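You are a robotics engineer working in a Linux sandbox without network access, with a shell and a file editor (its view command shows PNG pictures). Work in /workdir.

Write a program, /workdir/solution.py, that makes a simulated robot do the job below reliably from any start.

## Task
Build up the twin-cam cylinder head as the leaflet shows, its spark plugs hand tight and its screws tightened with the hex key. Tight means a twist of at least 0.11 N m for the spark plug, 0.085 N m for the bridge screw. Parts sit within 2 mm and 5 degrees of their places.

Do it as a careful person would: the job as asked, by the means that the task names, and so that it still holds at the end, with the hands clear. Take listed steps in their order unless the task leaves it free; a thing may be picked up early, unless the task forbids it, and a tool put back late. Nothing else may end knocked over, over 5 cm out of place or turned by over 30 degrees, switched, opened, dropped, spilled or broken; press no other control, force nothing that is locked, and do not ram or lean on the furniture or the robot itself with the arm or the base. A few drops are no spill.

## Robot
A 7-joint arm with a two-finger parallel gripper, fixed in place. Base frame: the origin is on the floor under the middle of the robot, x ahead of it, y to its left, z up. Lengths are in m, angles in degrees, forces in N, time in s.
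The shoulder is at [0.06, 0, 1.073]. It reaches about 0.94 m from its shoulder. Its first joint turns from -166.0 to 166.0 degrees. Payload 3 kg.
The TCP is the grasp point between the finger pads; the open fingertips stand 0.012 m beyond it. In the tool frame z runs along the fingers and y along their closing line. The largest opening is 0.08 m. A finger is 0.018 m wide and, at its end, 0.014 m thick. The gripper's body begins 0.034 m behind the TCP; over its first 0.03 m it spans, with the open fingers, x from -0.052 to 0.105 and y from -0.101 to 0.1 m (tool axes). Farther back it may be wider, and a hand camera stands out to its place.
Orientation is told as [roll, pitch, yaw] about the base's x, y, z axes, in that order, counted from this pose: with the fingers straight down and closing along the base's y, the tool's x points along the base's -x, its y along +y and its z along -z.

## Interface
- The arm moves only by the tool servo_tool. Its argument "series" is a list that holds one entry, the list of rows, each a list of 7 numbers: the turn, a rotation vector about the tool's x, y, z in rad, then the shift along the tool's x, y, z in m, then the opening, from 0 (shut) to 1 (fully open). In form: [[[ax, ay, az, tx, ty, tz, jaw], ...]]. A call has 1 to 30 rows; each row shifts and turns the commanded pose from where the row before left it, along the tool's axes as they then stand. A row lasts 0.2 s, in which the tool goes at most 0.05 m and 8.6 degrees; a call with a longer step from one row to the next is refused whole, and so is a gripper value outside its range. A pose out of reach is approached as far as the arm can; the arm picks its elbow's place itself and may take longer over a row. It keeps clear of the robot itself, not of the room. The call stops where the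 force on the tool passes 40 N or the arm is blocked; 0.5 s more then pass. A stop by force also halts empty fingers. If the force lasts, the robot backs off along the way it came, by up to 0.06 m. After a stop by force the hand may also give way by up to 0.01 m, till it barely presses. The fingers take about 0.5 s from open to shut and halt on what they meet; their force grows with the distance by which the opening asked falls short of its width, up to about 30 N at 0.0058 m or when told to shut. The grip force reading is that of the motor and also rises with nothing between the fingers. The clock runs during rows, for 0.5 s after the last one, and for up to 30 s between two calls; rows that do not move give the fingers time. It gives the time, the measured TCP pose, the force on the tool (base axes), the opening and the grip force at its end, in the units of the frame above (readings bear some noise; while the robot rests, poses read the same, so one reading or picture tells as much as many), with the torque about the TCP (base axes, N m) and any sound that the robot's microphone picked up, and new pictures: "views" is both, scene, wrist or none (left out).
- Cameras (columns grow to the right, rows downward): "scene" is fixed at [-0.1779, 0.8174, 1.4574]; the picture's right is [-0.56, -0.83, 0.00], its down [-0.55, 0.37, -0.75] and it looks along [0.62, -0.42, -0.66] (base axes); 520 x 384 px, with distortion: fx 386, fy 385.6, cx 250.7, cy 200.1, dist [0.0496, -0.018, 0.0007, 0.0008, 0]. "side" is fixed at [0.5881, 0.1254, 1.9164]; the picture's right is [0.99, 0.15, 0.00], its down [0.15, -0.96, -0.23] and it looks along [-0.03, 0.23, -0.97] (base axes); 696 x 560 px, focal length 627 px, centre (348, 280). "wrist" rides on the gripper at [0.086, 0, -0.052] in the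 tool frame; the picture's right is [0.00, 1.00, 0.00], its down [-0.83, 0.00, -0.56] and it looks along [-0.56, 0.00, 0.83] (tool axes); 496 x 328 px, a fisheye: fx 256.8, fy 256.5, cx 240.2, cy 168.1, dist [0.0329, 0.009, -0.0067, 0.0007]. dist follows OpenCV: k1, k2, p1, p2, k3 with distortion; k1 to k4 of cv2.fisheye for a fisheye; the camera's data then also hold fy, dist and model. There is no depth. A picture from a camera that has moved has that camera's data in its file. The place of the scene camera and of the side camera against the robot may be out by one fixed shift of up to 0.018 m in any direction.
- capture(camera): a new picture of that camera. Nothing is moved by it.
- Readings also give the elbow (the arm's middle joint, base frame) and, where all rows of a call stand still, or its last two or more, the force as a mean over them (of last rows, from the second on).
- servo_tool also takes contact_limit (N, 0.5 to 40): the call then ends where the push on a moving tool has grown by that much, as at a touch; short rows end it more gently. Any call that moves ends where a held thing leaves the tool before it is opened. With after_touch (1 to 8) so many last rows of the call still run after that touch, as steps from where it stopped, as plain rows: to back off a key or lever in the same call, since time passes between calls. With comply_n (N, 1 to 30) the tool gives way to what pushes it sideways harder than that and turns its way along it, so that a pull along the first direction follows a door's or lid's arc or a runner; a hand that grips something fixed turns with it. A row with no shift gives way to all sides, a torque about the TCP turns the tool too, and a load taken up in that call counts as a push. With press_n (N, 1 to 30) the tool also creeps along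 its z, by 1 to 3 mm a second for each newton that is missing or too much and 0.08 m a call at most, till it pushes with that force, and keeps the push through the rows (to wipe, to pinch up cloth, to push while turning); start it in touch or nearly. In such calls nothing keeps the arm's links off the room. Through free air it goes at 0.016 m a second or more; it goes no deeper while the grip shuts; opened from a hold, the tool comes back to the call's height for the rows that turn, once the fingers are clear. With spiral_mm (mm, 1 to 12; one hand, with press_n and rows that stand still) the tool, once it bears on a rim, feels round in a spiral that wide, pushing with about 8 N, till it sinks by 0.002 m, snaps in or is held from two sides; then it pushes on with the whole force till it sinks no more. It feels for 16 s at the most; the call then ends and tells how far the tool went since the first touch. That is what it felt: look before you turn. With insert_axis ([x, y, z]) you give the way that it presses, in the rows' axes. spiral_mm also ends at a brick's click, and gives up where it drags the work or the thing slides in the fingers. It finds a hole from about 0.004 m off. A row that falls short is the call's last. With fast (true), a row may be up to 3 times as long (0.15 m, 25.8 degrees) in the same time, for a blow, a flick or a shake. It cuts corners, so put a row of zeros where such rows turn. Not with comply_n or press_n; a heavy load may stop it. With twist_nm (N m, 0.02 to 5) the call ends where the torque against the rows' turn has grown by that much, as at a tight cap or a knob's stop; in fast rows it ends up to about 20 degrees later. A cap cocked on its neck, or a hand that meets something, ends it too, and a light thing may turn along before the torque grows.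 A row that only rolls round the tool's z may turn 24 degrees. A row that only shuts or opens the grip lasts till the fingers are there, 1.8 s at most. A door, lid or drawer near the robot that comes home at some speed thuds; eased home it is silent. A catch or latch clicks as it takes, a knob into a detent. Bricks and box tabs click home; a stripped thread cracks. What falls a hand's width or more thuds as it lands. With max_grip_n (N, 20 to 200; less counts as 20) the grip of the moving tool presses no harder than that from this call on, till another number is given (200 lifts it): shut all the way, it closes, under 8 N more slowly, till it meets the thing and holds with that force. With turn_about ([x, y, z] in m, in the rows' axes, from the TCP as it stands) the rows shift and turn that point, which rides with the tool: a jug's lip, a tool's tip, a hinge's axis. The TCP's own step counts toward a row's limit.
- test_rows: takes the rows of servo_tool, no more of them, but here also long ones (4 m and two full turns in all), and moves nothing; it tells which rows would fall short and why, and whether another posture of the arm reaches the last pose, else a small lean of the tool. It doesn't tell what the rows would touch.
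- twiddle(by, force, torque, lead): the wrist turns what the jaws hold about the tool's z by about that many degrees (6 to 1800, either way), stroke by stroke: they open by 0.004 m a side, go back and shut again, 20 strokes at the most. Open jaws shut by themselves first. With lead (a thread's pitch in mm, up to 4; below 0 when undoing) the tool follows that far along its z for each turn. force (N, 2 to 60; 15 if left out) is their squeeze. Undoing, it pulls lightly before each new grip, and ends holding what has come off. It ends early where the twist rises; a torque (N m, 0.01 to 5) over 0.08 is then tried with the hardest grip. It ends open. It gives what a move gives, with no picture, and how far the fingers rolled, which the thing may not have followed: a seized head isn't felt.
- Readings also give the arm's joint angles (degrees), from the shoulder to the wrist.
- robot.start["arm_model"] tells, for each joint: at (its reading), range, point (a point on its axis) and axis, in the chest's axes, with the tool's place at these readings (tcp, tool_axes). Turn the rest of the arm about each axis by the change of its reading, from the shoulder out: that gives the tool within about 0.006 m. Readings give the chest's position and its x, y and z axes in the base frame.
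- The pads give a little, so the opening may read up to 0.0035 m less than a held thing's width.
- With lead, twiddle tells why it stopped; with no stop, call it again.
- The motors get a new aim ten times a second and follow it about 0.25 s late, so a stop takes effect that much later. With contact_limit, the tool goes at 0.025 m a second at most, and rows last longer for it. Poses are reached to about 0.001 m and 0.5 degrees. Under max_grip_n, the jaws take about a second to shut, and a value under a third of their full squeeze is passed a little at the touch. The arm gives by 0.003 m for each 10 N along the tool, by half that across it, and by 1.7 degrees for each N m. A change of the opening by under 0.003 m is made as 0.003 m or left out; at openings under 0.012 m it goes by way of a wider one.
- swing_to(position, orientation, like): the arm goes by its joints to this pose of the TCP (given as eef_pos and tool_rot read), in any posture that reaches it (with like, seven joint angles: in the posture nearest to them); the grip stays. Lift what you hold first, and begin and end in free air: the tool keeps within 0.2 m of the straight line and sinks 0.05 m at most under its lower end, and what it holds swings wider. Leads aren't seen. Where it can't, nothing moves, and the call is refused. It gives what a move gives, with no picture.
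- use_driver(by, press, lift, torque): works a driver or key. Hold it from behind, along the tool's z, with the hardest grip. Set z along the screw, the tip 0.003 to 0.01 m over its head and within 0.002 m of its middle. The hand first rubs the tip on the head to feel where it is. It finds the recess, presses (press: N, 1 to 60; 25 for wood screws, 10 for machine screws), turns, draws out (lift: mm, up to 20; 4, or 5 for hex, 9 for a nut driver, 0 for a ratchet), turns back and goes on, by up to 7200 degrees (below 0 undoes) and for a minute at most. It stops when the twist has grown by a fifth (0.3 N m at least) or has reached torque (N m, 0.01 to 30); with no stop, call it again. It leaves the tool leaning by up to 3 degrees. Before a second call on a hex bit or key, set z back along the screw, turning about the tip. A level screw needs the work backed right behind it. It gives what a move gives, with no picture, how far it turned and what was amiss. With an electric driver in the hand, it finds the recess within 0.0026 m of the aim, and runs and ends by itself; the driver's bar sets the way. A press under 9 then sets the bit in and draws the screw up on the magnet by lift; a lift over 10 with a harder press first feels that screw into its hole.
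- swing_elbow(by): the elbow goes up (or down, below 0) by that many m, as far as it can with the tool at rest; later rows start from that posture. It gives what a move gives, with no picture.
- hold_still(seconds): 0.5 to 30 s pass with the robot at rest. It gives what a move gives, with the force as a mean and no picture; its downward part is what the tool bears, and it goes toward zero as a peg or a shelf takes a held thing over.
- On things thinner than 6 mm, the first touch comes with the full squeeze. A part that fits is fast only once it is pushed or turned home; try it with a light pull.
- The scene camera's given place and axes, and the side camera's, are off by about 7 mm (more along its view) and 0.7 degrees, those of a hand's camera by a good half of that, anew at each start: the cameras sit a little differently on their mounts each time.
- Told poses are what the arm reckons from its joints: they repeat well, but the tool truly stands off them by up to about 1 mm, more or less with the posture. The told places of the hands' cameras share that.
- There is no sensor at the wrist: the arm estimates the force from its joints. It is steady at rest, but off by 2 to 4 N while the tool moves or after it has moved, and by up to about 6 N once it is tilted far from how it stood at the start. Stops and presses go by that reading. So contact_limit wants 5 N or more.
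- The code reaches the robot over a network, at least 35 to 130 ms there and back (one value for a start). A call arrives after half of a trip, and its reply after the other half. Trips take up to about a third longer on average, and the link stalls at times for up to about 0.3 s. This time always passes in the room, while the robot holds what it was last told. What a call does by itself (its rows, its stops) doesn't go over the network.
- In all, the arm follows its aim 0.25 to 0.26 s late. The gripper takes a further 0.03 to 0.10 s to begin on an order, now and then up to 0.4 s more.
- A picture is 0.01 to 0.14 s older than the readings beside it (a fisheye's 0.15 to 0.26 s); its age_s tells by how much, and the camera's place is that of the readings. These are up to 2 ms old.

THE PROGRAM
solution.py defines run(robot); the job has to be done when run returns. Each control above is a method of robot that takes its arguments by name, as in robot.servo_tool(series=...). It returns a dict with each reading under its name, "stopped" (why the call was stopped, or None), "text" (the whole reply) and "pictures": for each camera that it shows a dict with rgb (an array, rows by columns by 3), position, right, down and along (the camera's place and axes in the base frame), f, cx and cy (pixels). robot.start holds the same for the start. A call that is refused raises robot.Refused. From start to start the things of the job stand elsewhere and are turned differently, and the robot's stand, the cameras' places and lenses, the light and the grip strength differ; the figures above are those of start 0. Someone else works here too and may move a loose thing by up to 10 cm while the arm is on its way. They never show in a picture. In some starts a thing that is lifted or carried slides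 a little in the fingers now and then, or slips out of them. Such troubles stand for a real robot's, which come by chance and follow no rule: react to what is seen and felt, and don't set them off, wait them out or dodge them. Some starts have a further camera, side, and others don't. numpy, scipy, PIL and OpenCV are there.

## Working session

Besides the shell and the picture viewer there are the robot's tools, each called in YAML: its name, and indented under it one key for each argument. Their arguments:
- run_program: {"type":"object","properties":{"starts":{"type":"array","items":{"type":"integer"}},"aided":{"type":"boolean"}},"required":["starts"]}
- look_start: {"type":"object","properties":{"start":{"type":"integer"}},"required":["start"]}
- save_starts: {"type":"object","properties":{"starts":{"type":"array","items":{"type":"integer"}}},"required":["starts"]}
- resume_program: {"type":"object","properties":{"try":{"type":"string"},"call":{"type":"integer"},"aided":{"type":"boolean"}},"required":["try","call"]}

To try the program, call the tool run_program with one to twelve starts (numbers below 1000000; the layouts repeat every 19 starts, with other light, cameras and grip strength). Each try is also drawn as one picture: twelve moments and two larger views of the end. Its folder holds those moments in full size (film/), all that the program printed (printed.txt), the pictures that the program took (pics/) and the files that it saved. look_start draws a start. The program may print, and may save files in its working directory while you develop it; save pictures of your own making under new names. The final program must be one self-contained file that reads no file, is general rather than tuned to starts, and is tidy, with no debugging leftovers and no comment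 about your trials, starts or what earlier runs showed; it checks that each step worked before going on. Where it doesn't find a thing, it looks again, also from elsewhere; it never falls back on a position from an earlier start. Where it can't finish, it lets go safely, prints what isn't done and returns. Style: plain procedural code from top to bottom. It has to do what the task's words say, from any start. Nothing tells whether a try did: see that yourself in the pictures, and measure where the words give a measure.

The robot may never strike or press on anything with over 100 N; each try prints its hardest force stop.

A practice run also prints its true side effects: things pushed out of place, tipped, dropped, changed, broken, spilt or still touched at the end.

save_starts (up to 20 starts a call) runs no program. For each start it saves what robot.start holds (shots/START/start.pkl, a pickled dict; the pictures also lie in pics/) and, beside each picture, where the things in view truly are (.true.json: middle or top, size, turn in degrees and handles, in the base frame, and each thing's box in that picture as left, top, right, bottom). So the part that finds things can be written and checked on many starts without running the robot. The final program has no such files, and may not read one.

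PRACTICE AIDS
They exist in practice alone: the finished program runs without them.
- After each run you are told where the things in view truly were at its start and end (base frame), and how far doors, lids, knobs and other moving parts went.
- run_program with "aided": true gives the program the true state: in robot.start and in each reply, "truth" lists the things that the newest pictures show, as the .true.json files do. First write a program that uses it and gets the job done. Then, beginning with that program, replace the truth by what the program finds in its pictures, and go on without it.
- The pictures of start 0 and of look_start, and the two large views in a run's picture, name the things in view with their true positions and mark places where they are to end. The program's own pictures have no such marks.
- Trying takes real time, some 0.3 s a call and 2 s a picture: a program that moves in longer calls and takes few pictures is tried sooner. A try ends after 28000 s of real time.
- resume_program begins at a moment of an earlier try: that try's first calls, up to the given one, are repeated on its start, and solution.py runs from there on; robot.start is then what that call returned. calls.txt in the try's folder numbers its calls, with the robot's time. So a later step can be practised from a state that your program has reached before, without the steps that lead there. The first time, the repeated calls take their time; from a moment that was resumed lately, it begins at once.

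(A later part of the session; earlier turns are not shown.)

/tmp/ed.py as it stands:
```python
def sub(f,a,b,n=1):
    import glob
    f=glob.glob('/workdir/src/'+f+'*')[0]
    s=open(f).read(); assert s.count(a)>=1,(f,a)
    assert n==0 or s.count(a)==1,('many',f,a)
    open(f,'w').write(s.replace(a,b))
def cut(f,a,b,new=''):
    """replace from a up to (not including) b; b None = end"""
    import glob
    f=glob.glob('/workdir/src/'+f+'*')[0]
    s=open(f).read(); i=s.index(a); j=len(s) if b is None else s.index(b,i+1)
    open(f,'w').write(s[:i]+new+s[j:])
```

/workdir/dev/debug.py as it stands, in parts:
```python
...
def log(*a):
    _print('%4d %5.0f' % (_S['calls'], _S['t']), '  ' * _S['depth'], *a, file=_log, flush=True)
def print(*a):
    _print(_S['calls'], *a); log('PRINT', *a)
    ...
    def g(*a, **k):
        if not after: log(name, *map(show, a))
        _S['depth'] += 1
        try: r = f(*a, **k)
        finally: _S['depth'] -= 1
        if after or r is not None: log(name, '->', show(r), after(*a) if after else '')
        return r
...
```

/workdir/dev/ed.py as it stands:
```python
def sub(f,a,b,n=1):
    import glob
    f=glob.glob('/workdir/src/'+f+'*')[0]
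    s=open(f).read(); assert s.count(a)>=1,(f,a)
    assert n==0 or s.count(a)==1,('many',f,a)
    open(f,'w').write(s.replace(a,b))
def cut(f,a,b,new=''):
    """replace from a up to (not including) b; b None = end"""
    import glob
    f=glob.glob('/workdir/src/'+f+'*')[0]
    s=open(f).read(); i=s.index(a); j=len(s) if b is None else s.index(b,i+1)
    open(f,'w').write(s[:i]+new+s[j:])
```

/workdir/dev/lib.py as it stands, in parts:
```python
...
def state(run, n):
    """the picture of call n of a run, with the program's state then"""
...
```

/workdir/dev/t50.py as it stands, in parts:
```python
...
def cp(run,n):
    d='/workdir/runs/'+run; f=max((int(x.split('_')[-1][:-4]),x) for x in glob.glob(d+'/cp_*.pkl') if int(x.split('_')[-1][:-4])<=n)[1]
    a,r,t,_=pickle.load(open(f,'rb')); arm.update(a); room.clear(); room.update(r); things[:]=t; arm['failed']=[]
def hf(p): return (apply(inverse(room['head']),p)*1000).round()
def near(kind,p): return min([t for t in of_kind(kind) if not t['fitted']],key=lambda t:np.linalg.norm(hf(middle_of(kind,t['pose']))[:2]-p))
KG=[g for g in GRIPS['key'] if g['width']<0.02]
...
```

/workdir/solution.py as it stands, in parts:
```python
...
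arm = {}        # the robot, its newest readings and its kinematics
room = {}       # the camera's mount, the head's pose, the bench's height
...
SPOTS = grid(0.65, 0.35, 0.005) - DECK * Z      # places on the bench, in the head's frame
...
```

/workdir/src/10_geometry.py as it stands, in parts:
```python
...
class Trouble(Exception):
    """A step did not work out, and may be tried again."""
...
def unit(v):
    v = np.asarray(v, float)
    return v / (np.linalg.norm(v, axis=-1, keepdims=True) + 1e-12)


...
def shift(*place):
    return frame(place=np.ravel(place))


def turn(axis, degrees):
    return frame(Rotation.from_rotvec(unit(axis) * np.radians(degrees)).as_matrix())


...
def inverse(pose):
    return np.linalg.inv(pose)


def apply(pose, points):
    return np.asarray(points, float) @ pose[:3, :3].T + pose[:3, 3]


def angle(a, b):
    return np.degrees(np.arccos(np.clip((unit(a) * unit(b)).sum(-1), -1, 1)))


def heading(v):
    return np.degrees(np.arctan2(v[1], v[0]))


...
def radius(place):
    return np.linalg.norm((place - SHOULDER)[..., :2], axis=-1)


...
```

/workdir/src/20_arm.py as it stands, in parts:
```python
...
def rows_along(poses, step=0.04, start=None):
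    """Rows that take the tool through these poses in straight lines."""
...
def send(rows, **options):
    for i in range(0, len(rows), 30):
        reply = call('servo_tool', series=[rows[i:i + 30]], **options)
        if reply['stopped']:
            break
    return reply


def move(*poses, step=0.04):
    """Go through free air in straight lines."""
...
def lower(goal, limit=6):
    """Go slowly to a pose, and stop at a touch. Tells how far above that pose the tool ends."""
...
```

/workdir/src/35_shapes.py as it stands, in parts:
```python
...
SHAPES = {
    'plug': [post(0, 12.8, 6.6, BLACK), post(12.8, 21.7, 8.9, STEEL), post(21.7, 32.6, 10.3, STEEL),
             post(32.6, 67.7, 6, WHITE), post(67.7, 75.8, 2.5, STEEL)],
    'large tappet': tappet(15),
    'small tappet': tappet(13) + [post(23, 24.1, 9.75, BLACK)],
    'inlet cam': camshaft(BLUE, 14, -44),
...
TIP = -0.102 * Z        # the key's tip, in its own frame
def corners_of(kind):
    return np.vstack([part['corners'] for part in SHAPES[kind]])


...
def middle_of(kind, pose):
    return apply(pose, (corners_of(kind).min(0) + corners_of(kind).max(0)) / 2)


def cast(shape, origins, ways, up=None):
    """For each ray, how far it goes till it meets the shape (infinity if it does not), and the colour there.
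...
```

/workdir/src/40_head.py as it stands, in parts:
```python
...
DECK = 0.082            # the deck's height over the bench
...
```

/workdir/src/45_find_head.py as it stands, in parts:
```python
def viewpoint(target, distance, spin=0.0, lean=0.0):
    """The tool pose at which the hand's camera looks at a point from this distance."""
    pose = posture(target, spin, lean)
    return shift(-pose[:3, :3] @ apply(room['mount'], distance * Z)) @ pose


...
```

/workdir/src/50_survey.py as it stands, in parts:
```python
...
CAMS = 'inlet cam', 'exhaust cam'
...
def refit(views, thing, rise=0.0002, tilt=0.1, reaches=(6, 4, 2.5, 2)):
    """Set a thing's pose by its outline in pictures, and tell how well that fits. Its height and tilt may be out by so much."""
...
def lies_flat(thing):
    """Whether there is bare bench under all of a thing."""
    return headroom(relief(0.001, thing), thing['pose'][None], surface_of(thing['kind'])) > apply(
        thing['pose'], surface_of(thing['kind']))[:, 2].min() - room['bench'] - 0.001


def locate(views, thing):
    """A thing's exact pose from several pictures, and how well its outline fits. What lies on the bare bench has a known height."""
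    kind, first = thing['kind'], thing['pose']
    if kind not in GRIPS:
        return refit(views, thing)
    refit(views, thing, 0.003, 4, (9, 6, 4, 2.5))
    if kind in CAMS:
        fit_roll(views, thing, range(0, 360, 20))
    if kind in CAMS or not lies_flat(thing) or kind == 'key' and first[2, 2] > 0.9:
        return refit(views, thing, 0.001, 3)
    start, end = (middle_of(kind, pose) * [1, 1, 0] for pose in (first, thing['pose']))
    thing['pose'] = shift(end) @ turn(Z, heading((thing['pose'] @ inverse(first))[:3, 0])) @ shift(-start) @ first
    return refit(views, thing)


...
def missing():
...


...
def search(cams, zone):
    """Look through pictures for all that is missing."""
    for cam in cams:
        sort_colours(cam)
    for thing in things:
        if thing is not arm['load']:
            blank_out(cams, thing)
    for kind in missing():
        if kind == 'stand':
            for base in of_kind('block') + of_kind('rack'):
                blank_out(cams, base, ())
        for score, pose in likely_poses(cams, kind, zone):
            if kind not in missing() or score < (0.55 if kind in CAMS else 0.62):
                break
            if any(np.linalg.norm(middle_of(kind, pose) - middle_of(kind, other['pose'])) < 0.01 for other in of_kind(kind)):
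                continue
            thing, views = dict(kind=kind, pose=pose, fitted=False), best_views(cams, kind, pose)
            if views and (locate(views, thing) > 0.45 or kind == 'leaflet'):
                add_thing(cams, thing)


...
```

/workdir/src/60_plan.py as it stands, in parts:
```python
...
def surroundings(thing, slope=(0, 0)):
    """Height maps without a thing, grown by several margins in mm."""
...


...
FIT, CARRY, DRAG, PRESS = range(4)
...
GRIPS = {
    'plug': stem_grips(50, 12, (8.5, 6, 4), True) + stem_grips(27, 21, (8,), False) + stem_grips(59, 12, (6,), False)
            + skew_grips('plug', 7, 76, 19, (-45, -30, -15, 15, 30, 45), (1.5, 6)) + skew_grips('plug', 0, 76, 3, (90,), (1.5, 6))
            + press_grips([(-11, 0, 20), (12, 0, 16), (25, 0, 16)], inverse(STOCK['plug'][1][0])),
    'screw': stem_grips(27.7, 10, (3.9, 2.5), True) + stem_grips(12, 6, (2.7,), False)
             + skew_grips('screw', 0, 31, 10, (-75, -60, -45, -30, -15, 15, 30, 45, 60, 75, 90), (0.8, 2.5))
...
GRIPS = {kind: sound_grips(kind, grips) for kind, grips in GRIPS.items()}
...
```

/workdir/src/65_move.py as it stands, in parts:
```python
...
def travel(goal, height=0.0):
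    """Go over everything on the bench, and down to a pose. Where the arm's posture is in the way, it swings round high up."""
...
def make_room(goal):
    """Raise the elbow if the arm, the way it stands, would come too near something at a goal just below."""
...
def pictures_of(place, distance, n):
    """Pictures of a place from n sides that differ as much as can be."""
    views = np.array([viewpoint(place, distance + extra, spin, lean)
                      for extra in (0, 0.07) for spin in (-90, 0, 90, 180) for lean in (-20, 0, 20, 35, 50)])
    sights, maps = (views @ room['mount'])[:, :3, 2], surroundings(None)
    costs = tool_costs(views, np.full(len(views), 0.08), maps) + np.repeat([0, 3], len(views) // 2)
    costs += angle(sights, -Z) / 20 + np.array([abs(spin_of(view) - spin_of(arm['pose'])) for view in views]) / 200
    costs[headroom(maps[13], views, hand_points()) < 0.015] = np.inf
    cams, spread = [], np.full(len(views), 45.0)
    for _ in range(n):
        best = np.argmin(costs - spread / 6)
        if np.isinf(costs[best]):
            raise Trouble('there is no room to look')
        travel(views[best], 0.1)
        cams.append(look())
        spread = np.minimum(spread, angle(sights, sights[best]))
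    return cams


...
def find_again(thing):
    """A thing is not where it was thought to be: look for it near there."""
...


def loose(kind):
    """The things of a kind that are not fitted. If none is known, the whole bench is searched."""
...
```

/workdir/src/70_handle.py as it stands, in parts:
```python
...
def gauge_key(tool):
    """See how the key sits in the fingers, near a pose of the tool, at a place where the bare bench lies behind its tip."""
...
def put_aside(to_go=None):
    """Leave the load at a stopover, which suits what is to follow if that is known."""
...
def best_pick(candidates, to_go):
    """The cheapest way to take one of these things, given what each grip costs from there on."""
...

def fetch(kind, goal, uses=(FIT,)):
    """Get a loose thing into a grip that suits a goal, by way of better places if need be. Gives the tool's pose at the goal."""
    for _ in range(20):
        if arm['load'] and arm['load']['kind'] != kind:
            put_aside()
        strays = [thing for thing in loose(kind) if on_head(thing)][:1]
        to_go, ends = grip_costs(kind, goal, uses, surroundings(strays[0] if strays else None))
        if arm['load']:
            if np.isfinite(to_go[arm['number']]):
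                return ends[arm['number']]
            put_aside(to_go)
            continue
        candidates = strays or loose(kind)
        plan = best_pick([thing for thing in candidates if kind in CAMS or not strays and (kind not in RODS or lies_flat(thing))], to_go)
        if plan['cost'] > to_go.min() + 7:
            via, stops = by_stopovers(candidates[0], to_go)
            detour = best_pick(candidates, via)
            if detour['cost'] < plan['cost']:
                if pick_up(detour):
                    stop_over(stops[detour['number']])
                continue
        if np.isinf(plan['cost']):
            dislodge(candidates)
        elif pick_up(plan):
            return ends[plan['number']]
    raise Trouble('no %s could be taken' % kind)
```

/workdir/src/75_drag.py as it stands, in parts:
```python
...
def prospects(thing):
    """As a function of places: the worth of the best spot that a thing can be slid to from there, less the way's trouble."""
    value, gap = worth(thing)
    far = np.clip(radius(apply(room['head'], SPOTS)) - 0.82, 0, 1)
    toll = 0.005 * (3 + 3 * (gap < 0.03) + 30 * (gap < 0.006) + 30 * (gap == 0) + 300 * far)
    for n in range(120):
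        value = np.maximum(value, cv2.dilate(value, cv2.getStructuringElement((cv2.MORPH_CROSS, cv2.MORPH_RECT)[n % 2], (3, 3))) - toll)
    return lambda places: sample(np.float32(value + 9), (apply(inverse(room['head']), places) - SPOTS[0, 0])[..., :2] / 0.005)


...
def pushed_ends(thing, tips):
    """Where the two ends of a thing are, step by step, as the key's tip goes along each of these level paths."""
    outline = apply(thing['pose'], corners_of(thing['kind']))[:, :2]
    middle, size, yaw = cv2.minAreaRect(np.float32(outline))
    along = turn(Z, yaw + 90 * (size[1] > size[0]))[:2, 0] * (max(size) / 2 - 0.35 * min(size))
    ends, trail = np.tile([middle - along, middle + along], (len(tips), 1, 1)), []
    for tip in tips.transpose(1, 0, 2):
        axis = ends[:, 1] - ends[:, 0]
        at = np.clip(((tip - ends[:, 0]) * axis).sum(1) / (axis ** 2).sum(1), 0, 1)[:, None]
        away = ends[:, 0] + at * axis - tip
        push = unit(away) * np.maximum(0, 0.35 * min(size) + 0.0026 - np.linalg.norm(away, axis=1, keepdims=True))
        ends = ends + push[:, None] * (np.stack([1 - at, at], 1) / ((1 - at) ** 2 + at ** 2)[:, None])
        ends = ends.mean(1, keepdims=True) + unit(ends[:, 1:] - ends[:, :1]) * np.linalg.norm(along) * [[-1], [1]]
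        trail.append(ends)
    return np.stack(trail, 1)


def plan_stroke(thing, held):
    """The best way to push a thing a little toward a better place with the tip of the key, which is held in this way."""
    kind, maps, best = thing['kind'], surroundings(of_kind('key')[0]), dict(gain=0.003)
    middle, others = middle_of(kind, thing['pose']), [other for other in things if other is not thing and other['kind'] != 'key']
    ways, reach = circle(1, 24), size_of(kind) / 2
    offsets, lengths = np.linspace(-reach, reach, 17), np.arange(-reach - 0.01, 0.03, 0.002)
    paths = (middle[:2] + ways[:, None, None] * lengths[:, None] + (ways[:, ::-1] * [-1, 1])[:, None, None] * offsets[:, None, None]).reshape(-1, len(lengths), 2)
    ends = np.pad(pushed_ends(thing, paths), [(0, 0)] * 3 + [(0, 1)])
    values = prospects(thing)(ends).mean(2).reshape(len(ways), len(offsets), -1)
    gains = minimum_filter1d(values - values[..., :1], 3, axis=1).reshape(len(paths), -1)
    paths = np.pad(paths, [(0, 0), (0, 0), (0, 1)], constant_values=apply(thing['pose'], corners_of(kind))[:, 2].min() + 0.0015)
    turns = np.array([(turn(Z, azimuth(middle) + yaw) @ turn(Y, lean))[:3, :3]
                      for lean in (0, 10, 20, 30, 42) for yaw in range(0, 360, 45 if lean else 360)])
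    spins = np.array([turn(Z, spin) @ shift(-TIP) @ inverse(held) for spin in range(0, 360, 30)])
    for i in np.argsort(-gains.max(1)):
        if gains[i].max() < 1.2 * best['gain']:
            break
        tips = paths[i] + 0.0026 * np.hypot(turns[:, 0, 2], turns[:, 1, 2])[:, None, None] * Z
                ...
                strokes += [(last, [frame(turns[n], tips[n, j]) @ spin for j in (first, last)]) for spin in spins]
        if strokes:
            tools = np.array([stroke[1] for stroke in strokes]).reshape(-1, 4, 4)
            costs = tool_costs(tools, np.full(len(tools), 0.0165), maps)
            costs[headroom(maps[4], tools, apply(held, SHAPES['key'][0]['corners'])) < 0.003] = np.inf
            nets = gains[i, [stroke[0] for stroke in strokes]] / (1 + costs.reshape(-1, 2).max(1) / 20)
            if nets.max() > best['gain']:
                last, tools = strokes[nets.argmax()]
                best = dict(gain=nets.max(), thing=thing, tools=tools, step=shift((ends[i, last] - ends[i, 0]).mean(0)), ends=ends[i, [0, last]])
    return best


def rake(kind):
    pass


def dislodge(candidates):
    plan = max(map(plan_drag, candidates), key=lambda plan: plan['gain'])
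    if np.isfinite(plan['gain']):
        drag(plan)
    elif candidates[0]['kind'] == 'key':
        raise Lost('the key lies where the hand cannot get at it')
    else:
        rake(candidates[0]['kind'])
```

```bash
cd /workdir/dev; export OMP_NUM_THREADS=1 OPENBLAS_NUM_THREADS=1; python3 - <<'E'
from ed import *
cut('75',"    far = np.clip(radius(apply","    return lambda places",'''    value[value < value.max() - 0.7] = -8
    far = np.clip(radius(apply(room['head'], SPOTS)) - 0.87, 0, 1)
    toll = 0.005 * (3 + 3 * (gap < 0.03) + 8 * (gap < 0.013) + 22 * (gap < 0.006) + 30 * (gap == 0) + 600 * far)
    for n in range(160):
        value = np.maximum(value, cv2.dilate(value, cv2.getStructuringElement((cv2.MORPH_CROSS, cv2.MORPH_RECT)[n % 2], (3, 3))) - toll)
''')
sub('75',"""        push = unit(away) * np.maximum(0, 0.35 * min(size) + 0.0026 - np.linalg.norm(away, axis=1, keepdims=True))
""","""        depth = np.maximum(0, 0.35 * min(size) + 0.0026 - np.linalg.norm(away, axis=1, keepdims=True))
        rub = step - unit(away) * (step * unit(away)).sum(1, keepdims=True)
        push = unit(away) * depth + unit(rub) * np.minimum(np.linalg.norm(rub, axis=1, keepdims=True), 0.4 * depth)
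""")
sub('75',"""    ends, trail = np.tile([middle - along, middle + along], (len(tips), 1, 1)), []
""","""    ends, trail, step = np.tile([middle - along, middle + along], (len(tips), 1, 1)), [], tips[:, 1] - tips[:, 0]
""")
sub('75',"""    values = prospects(thing)(ends).mean(2).reshape(len(ways), len(offsets), -1)
""","""    value = prospects(thing)
    values = (0.5 * value(ends.mean(2)) + 0.5 * value(ends).mean(2)).reshape(len(ways), len(offsets), -1)
""")
E
cat > t52.py <<'E'
from t50 import *
def sim2(t,grips):
    kind=t['kind']; g=None; rng=np.random.default_rng(0)
    for i in range(20):
        t0=time.time()
        c=best_pick([t],np.zeros(len(GRIPS[kind])))['cost']; m=hf(middle_of(kind,t['pose']))
        if c<14: print('  ok',m,round(c)); return
        p=plan_stroke(t,inverse(g['pose'])) if g else {}
        if 'tools' not in p:
            P=[plan_stroke(t,inverse(g['pose'])) for g in grips]; print([round(p['gain'],2) for p in P])
            k=np.argmax([p['gain'] for p in P]); g,p=grips[k],P[k]
            if 'tools' not in p: print('STUCK',m); return
        held=inverse(g['pose'])
        print('  stroke',m,round(p['gain'],2),'slant %.0f'%np.degrees(np.arcsin(held[0,2])),[hf(apply(e@held,TIP))[:2].tolist() for e in p['tools']],(room['head'][:3,:3].T@(p['tools'][0]@held)[:3,2]).round(2),round(time.time()-t0),flush=True)
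        e=p['ends']; mid=middle_of(kind,t['pose'])
        t['pose']=p['step']@shift(mid)@turn(Z,heading(e[1,1]-e[1,0])-heading(e[0,1]-e[0,0]))@shift(-mid)@t['pose']
if __name__=='__main__':
  for run,ns,p in (('027_start0',(60,490),(102,123)),('027_start2',(736,),(58,101)),('027_start2',(736,),(374,82))):
    for n in ns:
        cp(run,n); print(run,n); t=near('screw',p); sim2(t,KG[0:6:4])
E
time python3 t52.py
```

```text
027_start0 60
[np.float64(0.04), np.float64(0.06)]
  stroke [102. 124. -78.] 0.06 slant -30 [[81.0, 127.0], [121.0, 127.0]] [ 0.09 -0.15  0.98] 2
  stroke [127. 130. -78.] 0.09 slant -30 [[113.0, 144.0], [154.0, 120.0]] [-0.05 -0.17  0.98] 1
  stroke [157. 114. -78.] 0.1 slant -30 [[154.0, 123.0], [173.0, 91.0]] [ 0. -0.  1.] 1
  stroke [174.  85. -78.] 0.05 slant -30 [[165.0, 91.0], [190.0, 66.0]] [ 0. -0.  1.] 1
  ok [196.  63. -78.] 8
027_start0 490
[np.float64(0.04), np.float64(0.04)]
  stroke [102. 124. -78.] 0.04 slant -0 [[83.0, 127.0], [119.0, 127.0]] [-0.29 -0.18  0.94] 1
  stroke [125. 129. -78.] 0.08 slant -0 [[109.0, 145.0], [152.0, 120.0]] [ 0.25 -0.43  0.87] 1
  stroke [155. 114. -78.] 0.11 slant -0 [[153.0, 128.0], [164.0, 87.0]] [ 0.23 -0.44  0.87] 1
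  stroke [165.  81. -78.] 0.1 slant -0 [[165.0, 90.0], [165.0, 52.0]] [-0.06 -0.16  0.98] 1
  ok [165.  46. -78.] 8
027_start2 736
[np.float64(0.07), np.float64(0.07)]
  stroke [ 59. 101. -78.] 0.07 slant -30 [[80.0, 99.0], [40.0, 100.0]] [0.14 0.48 0.87] 21
  stroke [ 53. 108. -78.] 0.07 slant -30 [[31.0, 99.0], [62.0, 117.0]] [0.1  0.33 0.94] 1
  stroke [ 67. 122. -78.] 0.18 slant -30 [[48.0, 127.0], [96.0, 127.0]] [0.1  0.33 0.94] 0
  stroke [101. 124. -78.] 0.18 slant -30 [[91.0, 124.0], [128.0, 114.0]] [-0.15  0.31  0.94] 0
  stroke [134. 115. -78.] 0.11 slant -30 [[125.0, 130.0], [157.0, 97.0]] [ 0.46 -0.19  0.87] 0
  ok [160.  92. -78.] 3
027_start2 736
[np.float64(0.09), np.float64(0.09)]
  stroke [375.  82. -78.] 0.09 slant -30 [[392.0, 85.0], [346.0, 85.0]] [-0.41 -0.53  0.74] 2
  stroke [340.  85. -78.] 0.06 slant -30 [[351.0, 101.0], [317.0, 67.0]] [-0.66 -0.11  0.74] 1
  ok [313.  62. -78.] 5
real	0m34.970s
user	0m34.564s
sys	0m0.400s
```

```bash
cd /workdir/dev; export OMP_NUM_THREADS=1 OPENBLAS_NUM_THREADS=1; python3 - <<'E'
from ed import *
cut('75','def rake(kind):','def dislodge(','''def best_stroke(kind, held):
    return max((plan_stroke(thing, held) for thing in loose(kind)), key=lambda plan: plan['gain'])


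def rake(kind):
    """Push a thing out with the key's tip, stroke by stroke, till the fingers can take it."""
    for grip in GRIPS['key'][:8:2]:
        if 'thing' in best_stroke(kind, inverse(grip['pose'])):
            break
    else:
        for thing in loose(kind):
            find_again(thing)
        raise Trouble('the %s lies where neither the hand nor the key gets at it' % kind)
    gauge_key(fetch('key', room['head'] @ shift(0, 0, 0.26), (FIT, CARRY), [other is grip for other in GRIPS['key']]))
    for _ in range(15):
        plan = best_stroke(kind, arm['held'])
        if 'thing' not in plan:
            break
        (start, end), thing, back = plan['tools'], plan['thing'], shift(0.03 * (plan['tools'][0] @ arm['held'])[:3, 2])
        arm['aim'] = start
        travel(back @ start)
        make_room(start)
        if lower(start) < 0.003:
            send(rows_along([end], 0.002), contact_limit=8)
            thing['pose'] = plan['step'] @ thing['pose']
        arm['failed'].append(start)
        move(back @ arm['pose'])
        find_again(thing)
        if best_pick(loose(kind), np.zeros(len(GRIPS[kind])))['cost'] < 14:
            break
    put_aside()


''')
sub('75',"step=shift((ends[i, last] - ends[i, 0]).mean(0)), ends=ends[i, [0, last]])","step=shift((ends[i, last] - ends[i, 0]).mean(0)))")
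sub('70',"def fetch(kind, goal, uses=(FIT,)):","def fetch(kind, goal, uses=(FIT,), wanted=True):")
sub('70',"surroundings(strays[0] if strays else None))","surroundings(strays[0] if strays else None), wanted)")
sub('65','''    """Pictures of a place from n sides that differ as much as can be."""
    views = np.array([viewpoint(place, distance + extra, spin, lean)
''','''    """Pictures of a place from n sides that differ as much as can be, past what the hand holds."""
    views = np.array([viewpoint(place, distance + extra, spin, lean) @ shift(0, 0.07 if arm['load'] else 0, 0)
''')
sub('50',"if views and (locate(views, thing) > 0.45 or kind == 'leaflet'):","if len(views) > (kind in GRIPS) and (locate(views, thing) > 0.45 or kind == 'leaflet'):")
sub('50','def locate(views, thing):','''def gap_under(thing):
    """How far a thing's lowest points are over what lies beneath them; below zero if they are sunk into it."""
    points = apply(thing['pose'], corners_of(thing['kind']))
    above = points[points[:, 2] < points[:, 2].min() + 0.001] + 0.012 * Z
    falls = [cast(SHAPES[other['kind']], apply(inverse(other['pose']), above), -other['pose'][2, :3])[0].min()
             for other in things if other is not thing and other is not arm['load']]
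    return min(above[:, 2].min() - room['bench'], *falls) - 0.012


def locate(views, thing):''')
sub('50',"""    if kind in CAMS or not lies_flat(thing) or kind == 'key' and first[2, 2] > 0.9:
        return refit(views, thing, 0.001, 3)
""","""    if kind in CAMS or kind == 'key' and first[2, 2] > 0.9:
        return refit(views, thing, 0.001, 3)
    if not lies_flat(thing):
        thing['pose'] = shift(0, 0, -gap_under(thing)) @ thing['pose']
        return refit(views, thing, 0.0005, 3)
""")
E
cat > t53.py <<'E'
from t50 import *
import re
for run in ('027_start25','027_start2','027_start23'):
    d='/workdir/runs/'+run; ns=[int(f[-8:-4]) for f in sorted(glob.glob(d+'/c[0-9]*.pkl'))]
    last=int(re.search(r'^ *(\d+).*FOUND',open(d+'/log.txt').read(),re.M).group(1))
    cams=[state(run+'/',n) for n in ns if 17<n<=last]; T={}
    for c in cams:
        for t in c['truth']: T[(t['name'],tuple(np.round(t['centre'],2)))]=t
    t0=time.time(); search(cams,dict(pose=room['head']@shift(0,-0.02,-DECK),half=(0.66,0.32))); print(run,missing(),time.time()-t0)
    for t in things:
        if t['kind'] in GRIPS and not lies_flat(t) and t['kind'] not in CAMS+('key',):
            m=middle_of(t['kind'],t['pose']); k=min(T.values(),key=lambda k:np.linalg.norm(m-k['centre'])); print(t['kind'],hf(m),((k['centre']-m)*1000).round(1),k['tilt'],angle(t['pose'][:3,2],Z).round())
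E
python3 t53.py; cd ..; W=190 dev/lg 027_start23 53 130 "forget\|look_round" | head -50
```

```text
027_start25 [] 32.280558824539185
screw [ 73. -86. -69.] [ 0.4  0.4 -0.4] 84 82.0
027_start2 [] 33.07367134094238
027_start23 [] 30.605960607528687
plug [  23. -122.  -71.] [-0.2 -0.  -1.1] 99 98.0
screw [127.  11. -70.] [ 53.5 -28.2  -7.8] 84 84.0
 54 154 refit -> 0.5188 plug<27.5 -85.3 -64.1|-0.11 -0.98 -0.15> [cam54] TRUE-me [-0.8 -0. -2. ] tilt 99 me 98.7
 57 160 lower -> -0.0006561 <21.6 -144.6 -67.7|0.01 0.15 -0.99> off [ 0.3 -1. -0.7]
 58 161 grasp -> None grip(use 1 w 12) n73 open 11.0
 62 171 lower -> 0.001192 <-236.3 -33.9 -64.3|0 0.01 -1> off [0.8 0. 1.2]
 64 174 find_again plug<-287.7 -63.9 -69.5|0.86 0.50 0>
 70 191 refit -> 0.6964 plug<-289.4 -61.9 -70.9|0.86 0.51 0> [cam68 cam66 cam70] TRUE-me [-0.8 -0.4 -1. ] tilt 90 me 89.9
 70 191 refit -> 0.6707 plug<-289.4 -61.8 -71.5|0.86 0.51 0> [cam68 cam66 cam70] TRUE-me [-0.7 -0.5 -0.3] tilt 90 me 90.0
 70 191 FOUND plug<-289.4 -61.8 -71.5|0.86 0.51 0> TRUE-me [-0.7 -0.5 -0.3] tilt 90 me 90.0
 70 191 best_pick -> {cost=6.469 thing=plug<-289.4 -61.8 -71.5|0.86 0.51 0> number=4 tool=<-244.9 -35.4 -65.0|-0.49 -0.29 -0.82> way=} 
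 70 191 approach plug<-289.4 -61.8 -71.5|0.86 0.51 0> <-244.9 -35.4 -65.0|-0.49 -0.29 -0.82> 0.019 
 72 200 refit -> 0.7154 plug<-289.2 -61.9 -71.5|0.86 0.51 0> [cam72] TRUE-me [-0.9 -0.4 -0.3] tilt 90 me 90.0
 75 206 lower -> 8.433e-05 <-243.7 -36.0 -64.9|-0.49 -0.29 -0.82> off [ 0.4 -1. 0.1]
 76 208 grasp -> None grip(use 0 w 12) n4 open 11.0
 77 209 insert <-48.1 -2.2 45.7|0.77 0.28 -0.57> 0.006
 79 216 gauge -> 0 cam79 TRUE-me [-0.9 0.7 -1. ] tilt 1 me 0.2 held-nominal [0.6 0. 0.2]
 82 221 lower -> 0.001063 <-48.1 -2.3 47.4|0.77 0.28 -0.57> off [ 0. -0.1 1.1]
 85 225 refit -> 0.4571 plug<-47.4 -2.2 -5.7|0 0 1> [cam85] TRUE-me [4.2 2. 0. ] tilt 0 me 0.3
 85 225 sits -> True 
 85 225 tighten_plug plug<-47.4 -2.2 -5.7|0 0 1> <-42.0 0.0 -12.0|0 0 1>
 88 234 lower -> 9.22e-05 <-41.5 0.3 52.1|0 0 -1> off [ 0.6 -0.1 0.1]
 89 302 * twiddle <-41.9 -0.1 47.7|0 -0.01 -1> fingers rolled: 1260.0 | strokes: 8
 90 344 * twiddle <-41.5 -0.5 46.1|-0.01 0 -1> fingers rolled: 500.0 | strokes: 5 | stopped: it turns too hard, or the strokes slip, at about 0.18 N m
 93 348 refit -> 0.75 plug<-42.2 0.2 -11.4|0 0 1> [cam93] TRUE-me [-1.2 -0.2 -0.3] tilt 0 me 0.2
 93 348 sits -> True 
 93 348 tighten_plug -> True 
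 93 348 install plug <42.0 0.0 -12.0|0 0 1> 0.006 0.006
 93 348 best_pick -> {cost=inf} 
 93 348 best_pick -> {cost=22.47 thing=plug<428.9 -20.3 -71.8|0.81 -0.58 0> number=229 tool=<464.0 -46.7 -65.4|0.49 0.08 -0.87> way=[ 0.566 -0.565 1. ]} 
 93 348 approach plug<428.9 -20.3 -71.8|0.81 -0.58 0> <464.0 -46.7 -65.4|0.49 0.08 -0.87> 0.058 [ 0.566 -0.565 1. ]
 97 361 REFUSED swing_to it found no way there; nothing moved
 97 361 PRINT Trying again: it found no way there; nothing moved
 97 361 recover
 97 361 best_pick -> {cost=inf} 
 97 361 best_pick -> {cost=28.47 thing=plug<428.9 -20.3 -71.8|0.81 -0.58 0> number=229 tool=<464.0 -46.7 -65.4|0.49 0.08 -0.87> way=[ 0.566 -0.565 1. ]} 
 97 361 approach plug<428.9 -20.3 -71.8|0.81 -0.58 0> <464.0 -46.7 -65.4|0.49 0.08 -0.87> 0.058 [ 0.566 -0.565 1. ]
 100 368 REFUSED swing_to it found no way there; nothing moved
 100 368 PRINT Trying again: it found no way there; nothing moved
 100 368 recover
 100 368 best_pick -> {cost=inf} 
 100 368 best_pick -> {cost=30.17 thing=plug<428.9 -20.3 -71.8|0.81 -0.58 0> number=228 tool=<464.0 -46.7 -65.4|0.49 0.08 -0.87> way=[ 0.566 -0.565 1. ]} 
 100 368 approach plug<428.9 -20.3 -71.8|0.81 -0.58 0> <464.0 -46.7 -65.4|0.49 0.08 -0.87> 0.058 [ 0.566 -0.565 1. ]
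 104 380 REFUSED swing_to it found no way there; nothing moved
 104 380 PRINT Trying again: it found no way there; nothing moved
 104 380 recover
 104 380 best_pick -> {cost=inf} 
 104 380 best_pick -> {cost=34.47 thing=plug<428.9 -20.3 -71.8|0.81 -0.58 0> number=229 tool=<464.0 -46.7 -65.4|0.49 0.08 -0.87> way=[ 0.566 -0.565 1. ]} 
 104 380 approach plug<428.9 -20.3 -71.8|0.81 -0.58 0> <464.0 -46.7 -65.4|0.49 0.08 -0.87> 0.058 [ 0.566 -0.565 1. ]
 108 392 REFUSED swing_to it found no way there; nothing moved
 108 392 PRINT Trying again: it found no way there; nothing moved
 108 392 recover
```

```bash
cd /workdir && wc -l src/* && cat src/10_geometry* src/20_arm*
```

```text
  154 src/10_geometry.py
  142 src/20_arm.py
  100 src/30_edges.py
  170 src/35_shapes.py
  135 src/40_head.py
   55 src/45_find_head.py
  252 src/50_survey.py
  235 src/60_plan.py
  113 src/65_move.py
  308 src/70_handle.py
  166 src/75_drag.py
  235 src/80_job.py
 2065 total
"""Builds up the twin-cam cylinder head: plugs, tappets, camshafts, bridges, screws.

Lengths are in m and angles in degrees; a pose is a 4 x 4 matrix in the base frame.
"""
import cv2
import numpy as np
from scipy.ndimage import gaussian_filter1d, maximum_filter1d, minimum_filter1d
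from scipy.optimize import least_squares
from scipy.spatial import ConvexHull
from scipy.spatial.transform import Rotation

X, Y, Z = np.eye(3)
SHOULDER = np.array([0.06, 0.0, 1.073])

arm = {}        # the robot, its newest readings and its kinematics
room = {}       # the camera's mount, the head's pose, the bench's height
things = []     # what has been found: kind, pose, and whether it is fitted


class Trouble(Exception):
    """A step did not work out, and may be tried again."""


class Lost(Exception):
    """The job cannot be finished."""


# ---------------------------------------------------------------- poses

def unit(v):
    v = np.asarray(v, float)
    return v / (np.linalg.norm(v, axis=-1, keepdims=True) + 1e-12)


def frame(rotation=np.eye(3), place=(0, 0, 0)):
    pose = np.eye(4)
    pose[:3, :3], pose[:3, 3] = rotation, place
    return pose


def shift(*place):
    return frame(place=np.ravel(place))


def turn(axis, degrees):
    return frame(Rotation.from_rotvec(unit(axis) * np.radians(degrees)).as_matrix())


def nudge(x):
    """The pose of a shift x[:3] and a rotation vector x[3:6] (rad)."""
    return frame(Rotation.from_rotvec(x[3:6]).as_matrix(), x[:3])


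def inverse(pose):
    return np.linalg.inv(pose)


def apply(pose, points):
    return np.asarray(points, float) @ pose[:3, :3].T + pose[:3, 3]


def angle(a, b):
    return np.degrees(np.arccos(np.clip((unit(a) * unit(b)).sum(-1), -1, 1)))


def heading(v):
    return np.degrees(np.arctan2(v[1], v[0]))


def wrap(degrees):
    return (degrees + 180) % 360 - 180


def azimuth(place):
    return heading(place - SHOULDER)


def radius(place):
    return np.linalg.norm((place - SHOULDER)[..., :2], axis=-1)


def apart(a, b):
    """How far two poses differ: m and degrees."""
    d = inverse(a) @ b
    return np.linalg.norm(d[:3, 3]), np.degrees(Rotation.from_matrix(d[:3, :3]).magnitude())


def swing(a, b):
    """The shortest turn that takes direction a to direction b."""
    across = np.cross(a, b)
    return turn(across if np.linalg.norm(across) > 1e-9 else X, angle(a, b))


DOWN = turn(Y, 180)     # the tool with its fingers straight down


def posture(place, spin, lean=0.0):
    """A tool pose: spun from the radial direction, its fingers leaning outward."""
    return shift(place) @ turn(Z, azimuth(place)) @ turn(Y, -lean) @ turn(Z, spin) @ DOWN


# ---------------------------------------------------------------- cameras

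def camera(picture):
    axes = np.array([picture['right'], picture['down'], picture['along']], float).T
    return dict(rgb=picture['rgb'].astype(np.float32),
                pose=frame(Rotation.from_matrix(axes).as_matrix(), picture['position']),
                focal=np.array([picture['f'], picture.get('fy', picture['f'])]),
                centre=np.array([picture['cx'], picture['cy']]),
                dist=np.array(picture.get('dist', np.zeros(5)), float),
                fisheye=picture.get('model') == 'fisheye')


def project(cam, points):
    q = apply(inverse(cam['pose']), points)
    k, r = cam['dist'], np.hypot(q[..., 0], q[..., 1]) + 1e-12
    if cam['fisheye']:
        t = np.minimum(np.arctan2(r, q[..., 2]), 1.45)
        bent = t * (1 + k[0] * t ** 2 + k[1] * t ** 4 + k[2] * t ** 6 + k[3] * t ** 8)
    else:
        t = np.minimum(r / np.maximum(q[..., 2], 1e-6), 1.5)
        bent = t * (1 + k[0] * t ** 2 + k[1] * t ** 4)
    return cam['centre'] + cam['focal'] * q[..., :2] * (bent / r)[..., None]


def rays(cam, pixels):
    u = (np.asarray(pixels, float) - cam['centre']) / cam['focal']
    k, bent = cam['dist'], np.linalg.norm(u, axis=-1) + 1e-12
    t = bent
    for _ in range(8):
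        higher = k[2] * t ** 6 + k[3] * t ** 8 if cam['fisheye'] else 0
        t = bent / (1 + k[0] * t ** 2 + k[1] * t ** 4 + higher)
    t = t if cam['fisheye'] else np.arctan(t)
    local = np.concatenate([u * (np.sin(t) / bent)[..., None], np.cos(t)[..., None]], -1)
    return local @ cam['pose'][:3, :3].T


def on_level(cam, pixels, z):
    way, eye = rays(cam, pixels), cam['pose'][:3, 3]
    return eye + way * ((z - eye[2]) / np.minimum(way[..., 2], -1e-3))[..., None]


def sample(image, pixels):
    """The image's values at these pixels; zero outside it."""
    flat = pixels.reshape(int(np.prod(pixels.shape[:-2])), pixels.shape[-2], 2).astype(np.float32)
    values = cv2.remap(image, flat[..., 0], flat[..., 1], cv2.INTER_LINEAR) if flat.size else np.zeros(0)
    return values.reshape(pixels.shape[:-1] + image.shape[2:])


def grid(half_x, half_y, step):
    x, y = np.meshgrid(np.arange(-half_x, half_x + step / 2, step), np.arange(-half_y, half_y + step / 2, step))
    return np.stack([x, y, 0 * x], -1)


# ---------------------------------------------------------------- the arm

def call(name, **arguments):
    """Use one of the robot's controls and keep its readings."""
    try:
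        reply = getattr(arm['robot'], name)(**arguments)
    except arm['robot'].Refused as refusal:
        raise Trouble(refusal)
    take_readings(reply)
    return reply


def take_readings(reply):
    if 'eef_pos' in reply:
        rotation = Rotation.from_euler('xyz', reply['tool_rot'], degrees=True).as_matrix()
        arm.update(pose=frame(rotation, reply['eef_pos']) @ DOWN, opening=reply['opening'],
                   force=np.array(reply['wrist_force']), joints=np.array(reply['joint angles']))


def chain(joints):
    """Tool poses, joint axes and joint points for rows of joint angles."""
    model = arm['model']
    rotation, offset = np.tile(np.eye(3), (len(joints), 1, 1)), np.tile(arm['chest'], (len(joints), 1))
    axes, points = [], []
    for j in range(7):
        axes.append(rotation @ unit(model['axis'][j]))
        points.append(rotation @ np.array(model['point'][j]) + offset)
        step = Rotation.from_rotvec(axes[j] * np.radians(joints[:, j:j + 1] - model['at'][j])).as_matrix()
        rotation = step @ rotation
        offset = np.einsum('nij,nj->ni', step, offset - points[j]) + points[j]
    poses = np.tile(np.eye(4), (len(joints), 1, 1))
    poses[:, :3, :3] = rotation @ Rotation.from_matrix(np.array(model['tool_axes']).T).as_matrix()
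    poses[:, :3, 3] = rotation @ np.array(model['tcp']) + offset
    return poses, np.stack(axes, 1), np.stack(points, 1)


def spin_of(pose):
    """The tool's turn about its own axis, counted from the radial direction, within the last joint's range."""
    upright = swing(pose[:3, 2], -Z) @ pose
    return wrap(heading(-upright[:3, 0]) - azimuth(pose[:3, 3]) - 45) + 45


def solve_joints(poses, seeds=None):
    """Joint angles, elbow up, for each tool pose, and whether the pose is reached well inside the joints' ranges."""
    poses = np.array(poses)
    low, high = np.array(arm['model']['range']).T + [[7], [-7]]
    high[3], low[3] = 168, 29
    easy = np.array([[azimuth(p[:3, 3]), 30, 0, 105, 0, 50, -spin_of(p)] for p in poses])
    joints = np.clip(easy if seeds is None else seeds, low, high)
    for n in range(45):
        now, axes, points = chain(joints)
        miss = np.concatenate([poses[:, :3, 3] - now[:, :3, 3], 0.2 * Rotation.from_matrix(
            poses[:, :3, :3] @ now[:, :3, :3].transpose(0, 2, 1)).as_rotvec()], 1)
        slope = np.concatenate([np.cross(axes, now[:, None, :3, 3] - points), 0.2 * axes], 2).transpose(0, 2, 1)
        pull = np.radians(easy - joints) * np.array([0.1, 0, 0.3, 0, 0.05, 0, 0]) * (n < 25 and seeds is None)
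        free = np.ones_like(joints)
        for _ in range(2):
            used = slope * free[:, None]
            rest = miss - np.einsum('nij,nj->ni', used, pull)
            gain = np.linalg.solve(used @ used.transpose(0, 2, 1) + 2e-4 * np.eye(6), rest[..., None])
            step = np.degrees((used.transpose(0, 2, 1) @ gain)[..., 0] + pull * free)
            free = free * ~(((joints <= low) & (step < 0)) | ((joints >= high) & (step > 0)))
        step *= np.minimum(1, 15 / (np.abs(step).max(1, keepdims=True) + 1e-9))
        joints = np.clip(joints + step, low, high)
    return joints, np.linalg.norm(miss, axis=1) < 0.0004


def rows_along(poses, step=0.04, start=None):
    """Rows that take the tool through these poses in straight lines."""
    rows, here = [], arm['pose'] if start is None else start
    for goal in poses:
        spin = Rotation.from_matrix(here[:3, :3].T @ goal[:3, :3]).as_rotvec()
        way = goal[:3, 3] - here[:3, 3]
        n = int(max(1, np.ceil(np.linalg.norm(way) / step), np.ceil(np.degrees(np.linalg.norm(spin)) / 8)))
        for i in range(n):
            axes = here[:3, :3] @ Rotation.from_rotvec(spin * i / n).as_matrix()
            rows.append([*map(float, spin / n), *map(float, axes.T @ way / n), arm['jaw']])
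        here = goal
    return rows


def still(n=1):
    return [[0.0] * 6 + [arm['jaw']] for _ in range(n)]


def send(rows, **options):
    for i in range(0, len(rows), 30):
        reply = call('servo_tool', series=[rows[i:i + 30]], **options)
        if reply['stopped']:
            break
    return reply


def move(*poses, step=0.04):
    """Go through free air in straight lines."""
    for way in (poses, poses[-1:]):
        reply = send(rows_along(way, step))
        off, askew = apart(arm['pose'], poses[-1])
        if reply['stopped'] or off > 0.03:
            break
        if off < 0.004 and askew < 2:
            return
    raise Trouble('the arm did not get there: %s' % reply['stopped'])


def settle(goal, tolerance=0.0004):
    """Come to a pose exactly. The arm ignores very short steps, so it comes in anew from a little above."""
    for _ in range(4):
        off, askew = apart(arm['pose'], goal)
        if off < tolerance and askew < 0.3:
            return
        above = shift(0, 0, 0.004) @ goal
        wide = [above @ turn((1, 1, 1), 1.5)] if askew >= 0.3 else []
        if send(rows_along(wide + [above, goal]) + still())['stopped']:
            raise Trouble('the arm met something')


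def set_jaws(opening, **options):
    arm['jaw'] = float(np.clip(opening / 0.08, 0, 1))
    return send(still(3), **options)


def lower(goal, limit=6):
    """Go slowly to a pose, and stop at a touch. Tells how far above that pose the tool ends."""
    for _ in range(2):
        way = arm['pose'][:3, 3] - goal[:3, 3]
        near = shift(way * min(1, 0.008 / np.linalg.norm(way))) @ goal
        rows = rows_along([near], 0.004) if np.linalg.norm(way) > 0.009 else []
        send(rows + rows_along([goal], 0.0015, near if rows else None), contact_limit=limit)
        short = arm['pose'][2, 3] - goal[2, 3]
        if short < 0.002:
            break
    return short


def push_down(force, rows=None, **options):
    """Press straight down with a force, through some rows or at rest."""
    return send(rows or still(8), press_n=force, insert_axis=(-arm['pose'][2, :3]).tolist(), **options)


def rise(height, way=Z):
    move(shift(height * way) @ arm['pose'], step=0.015)
```

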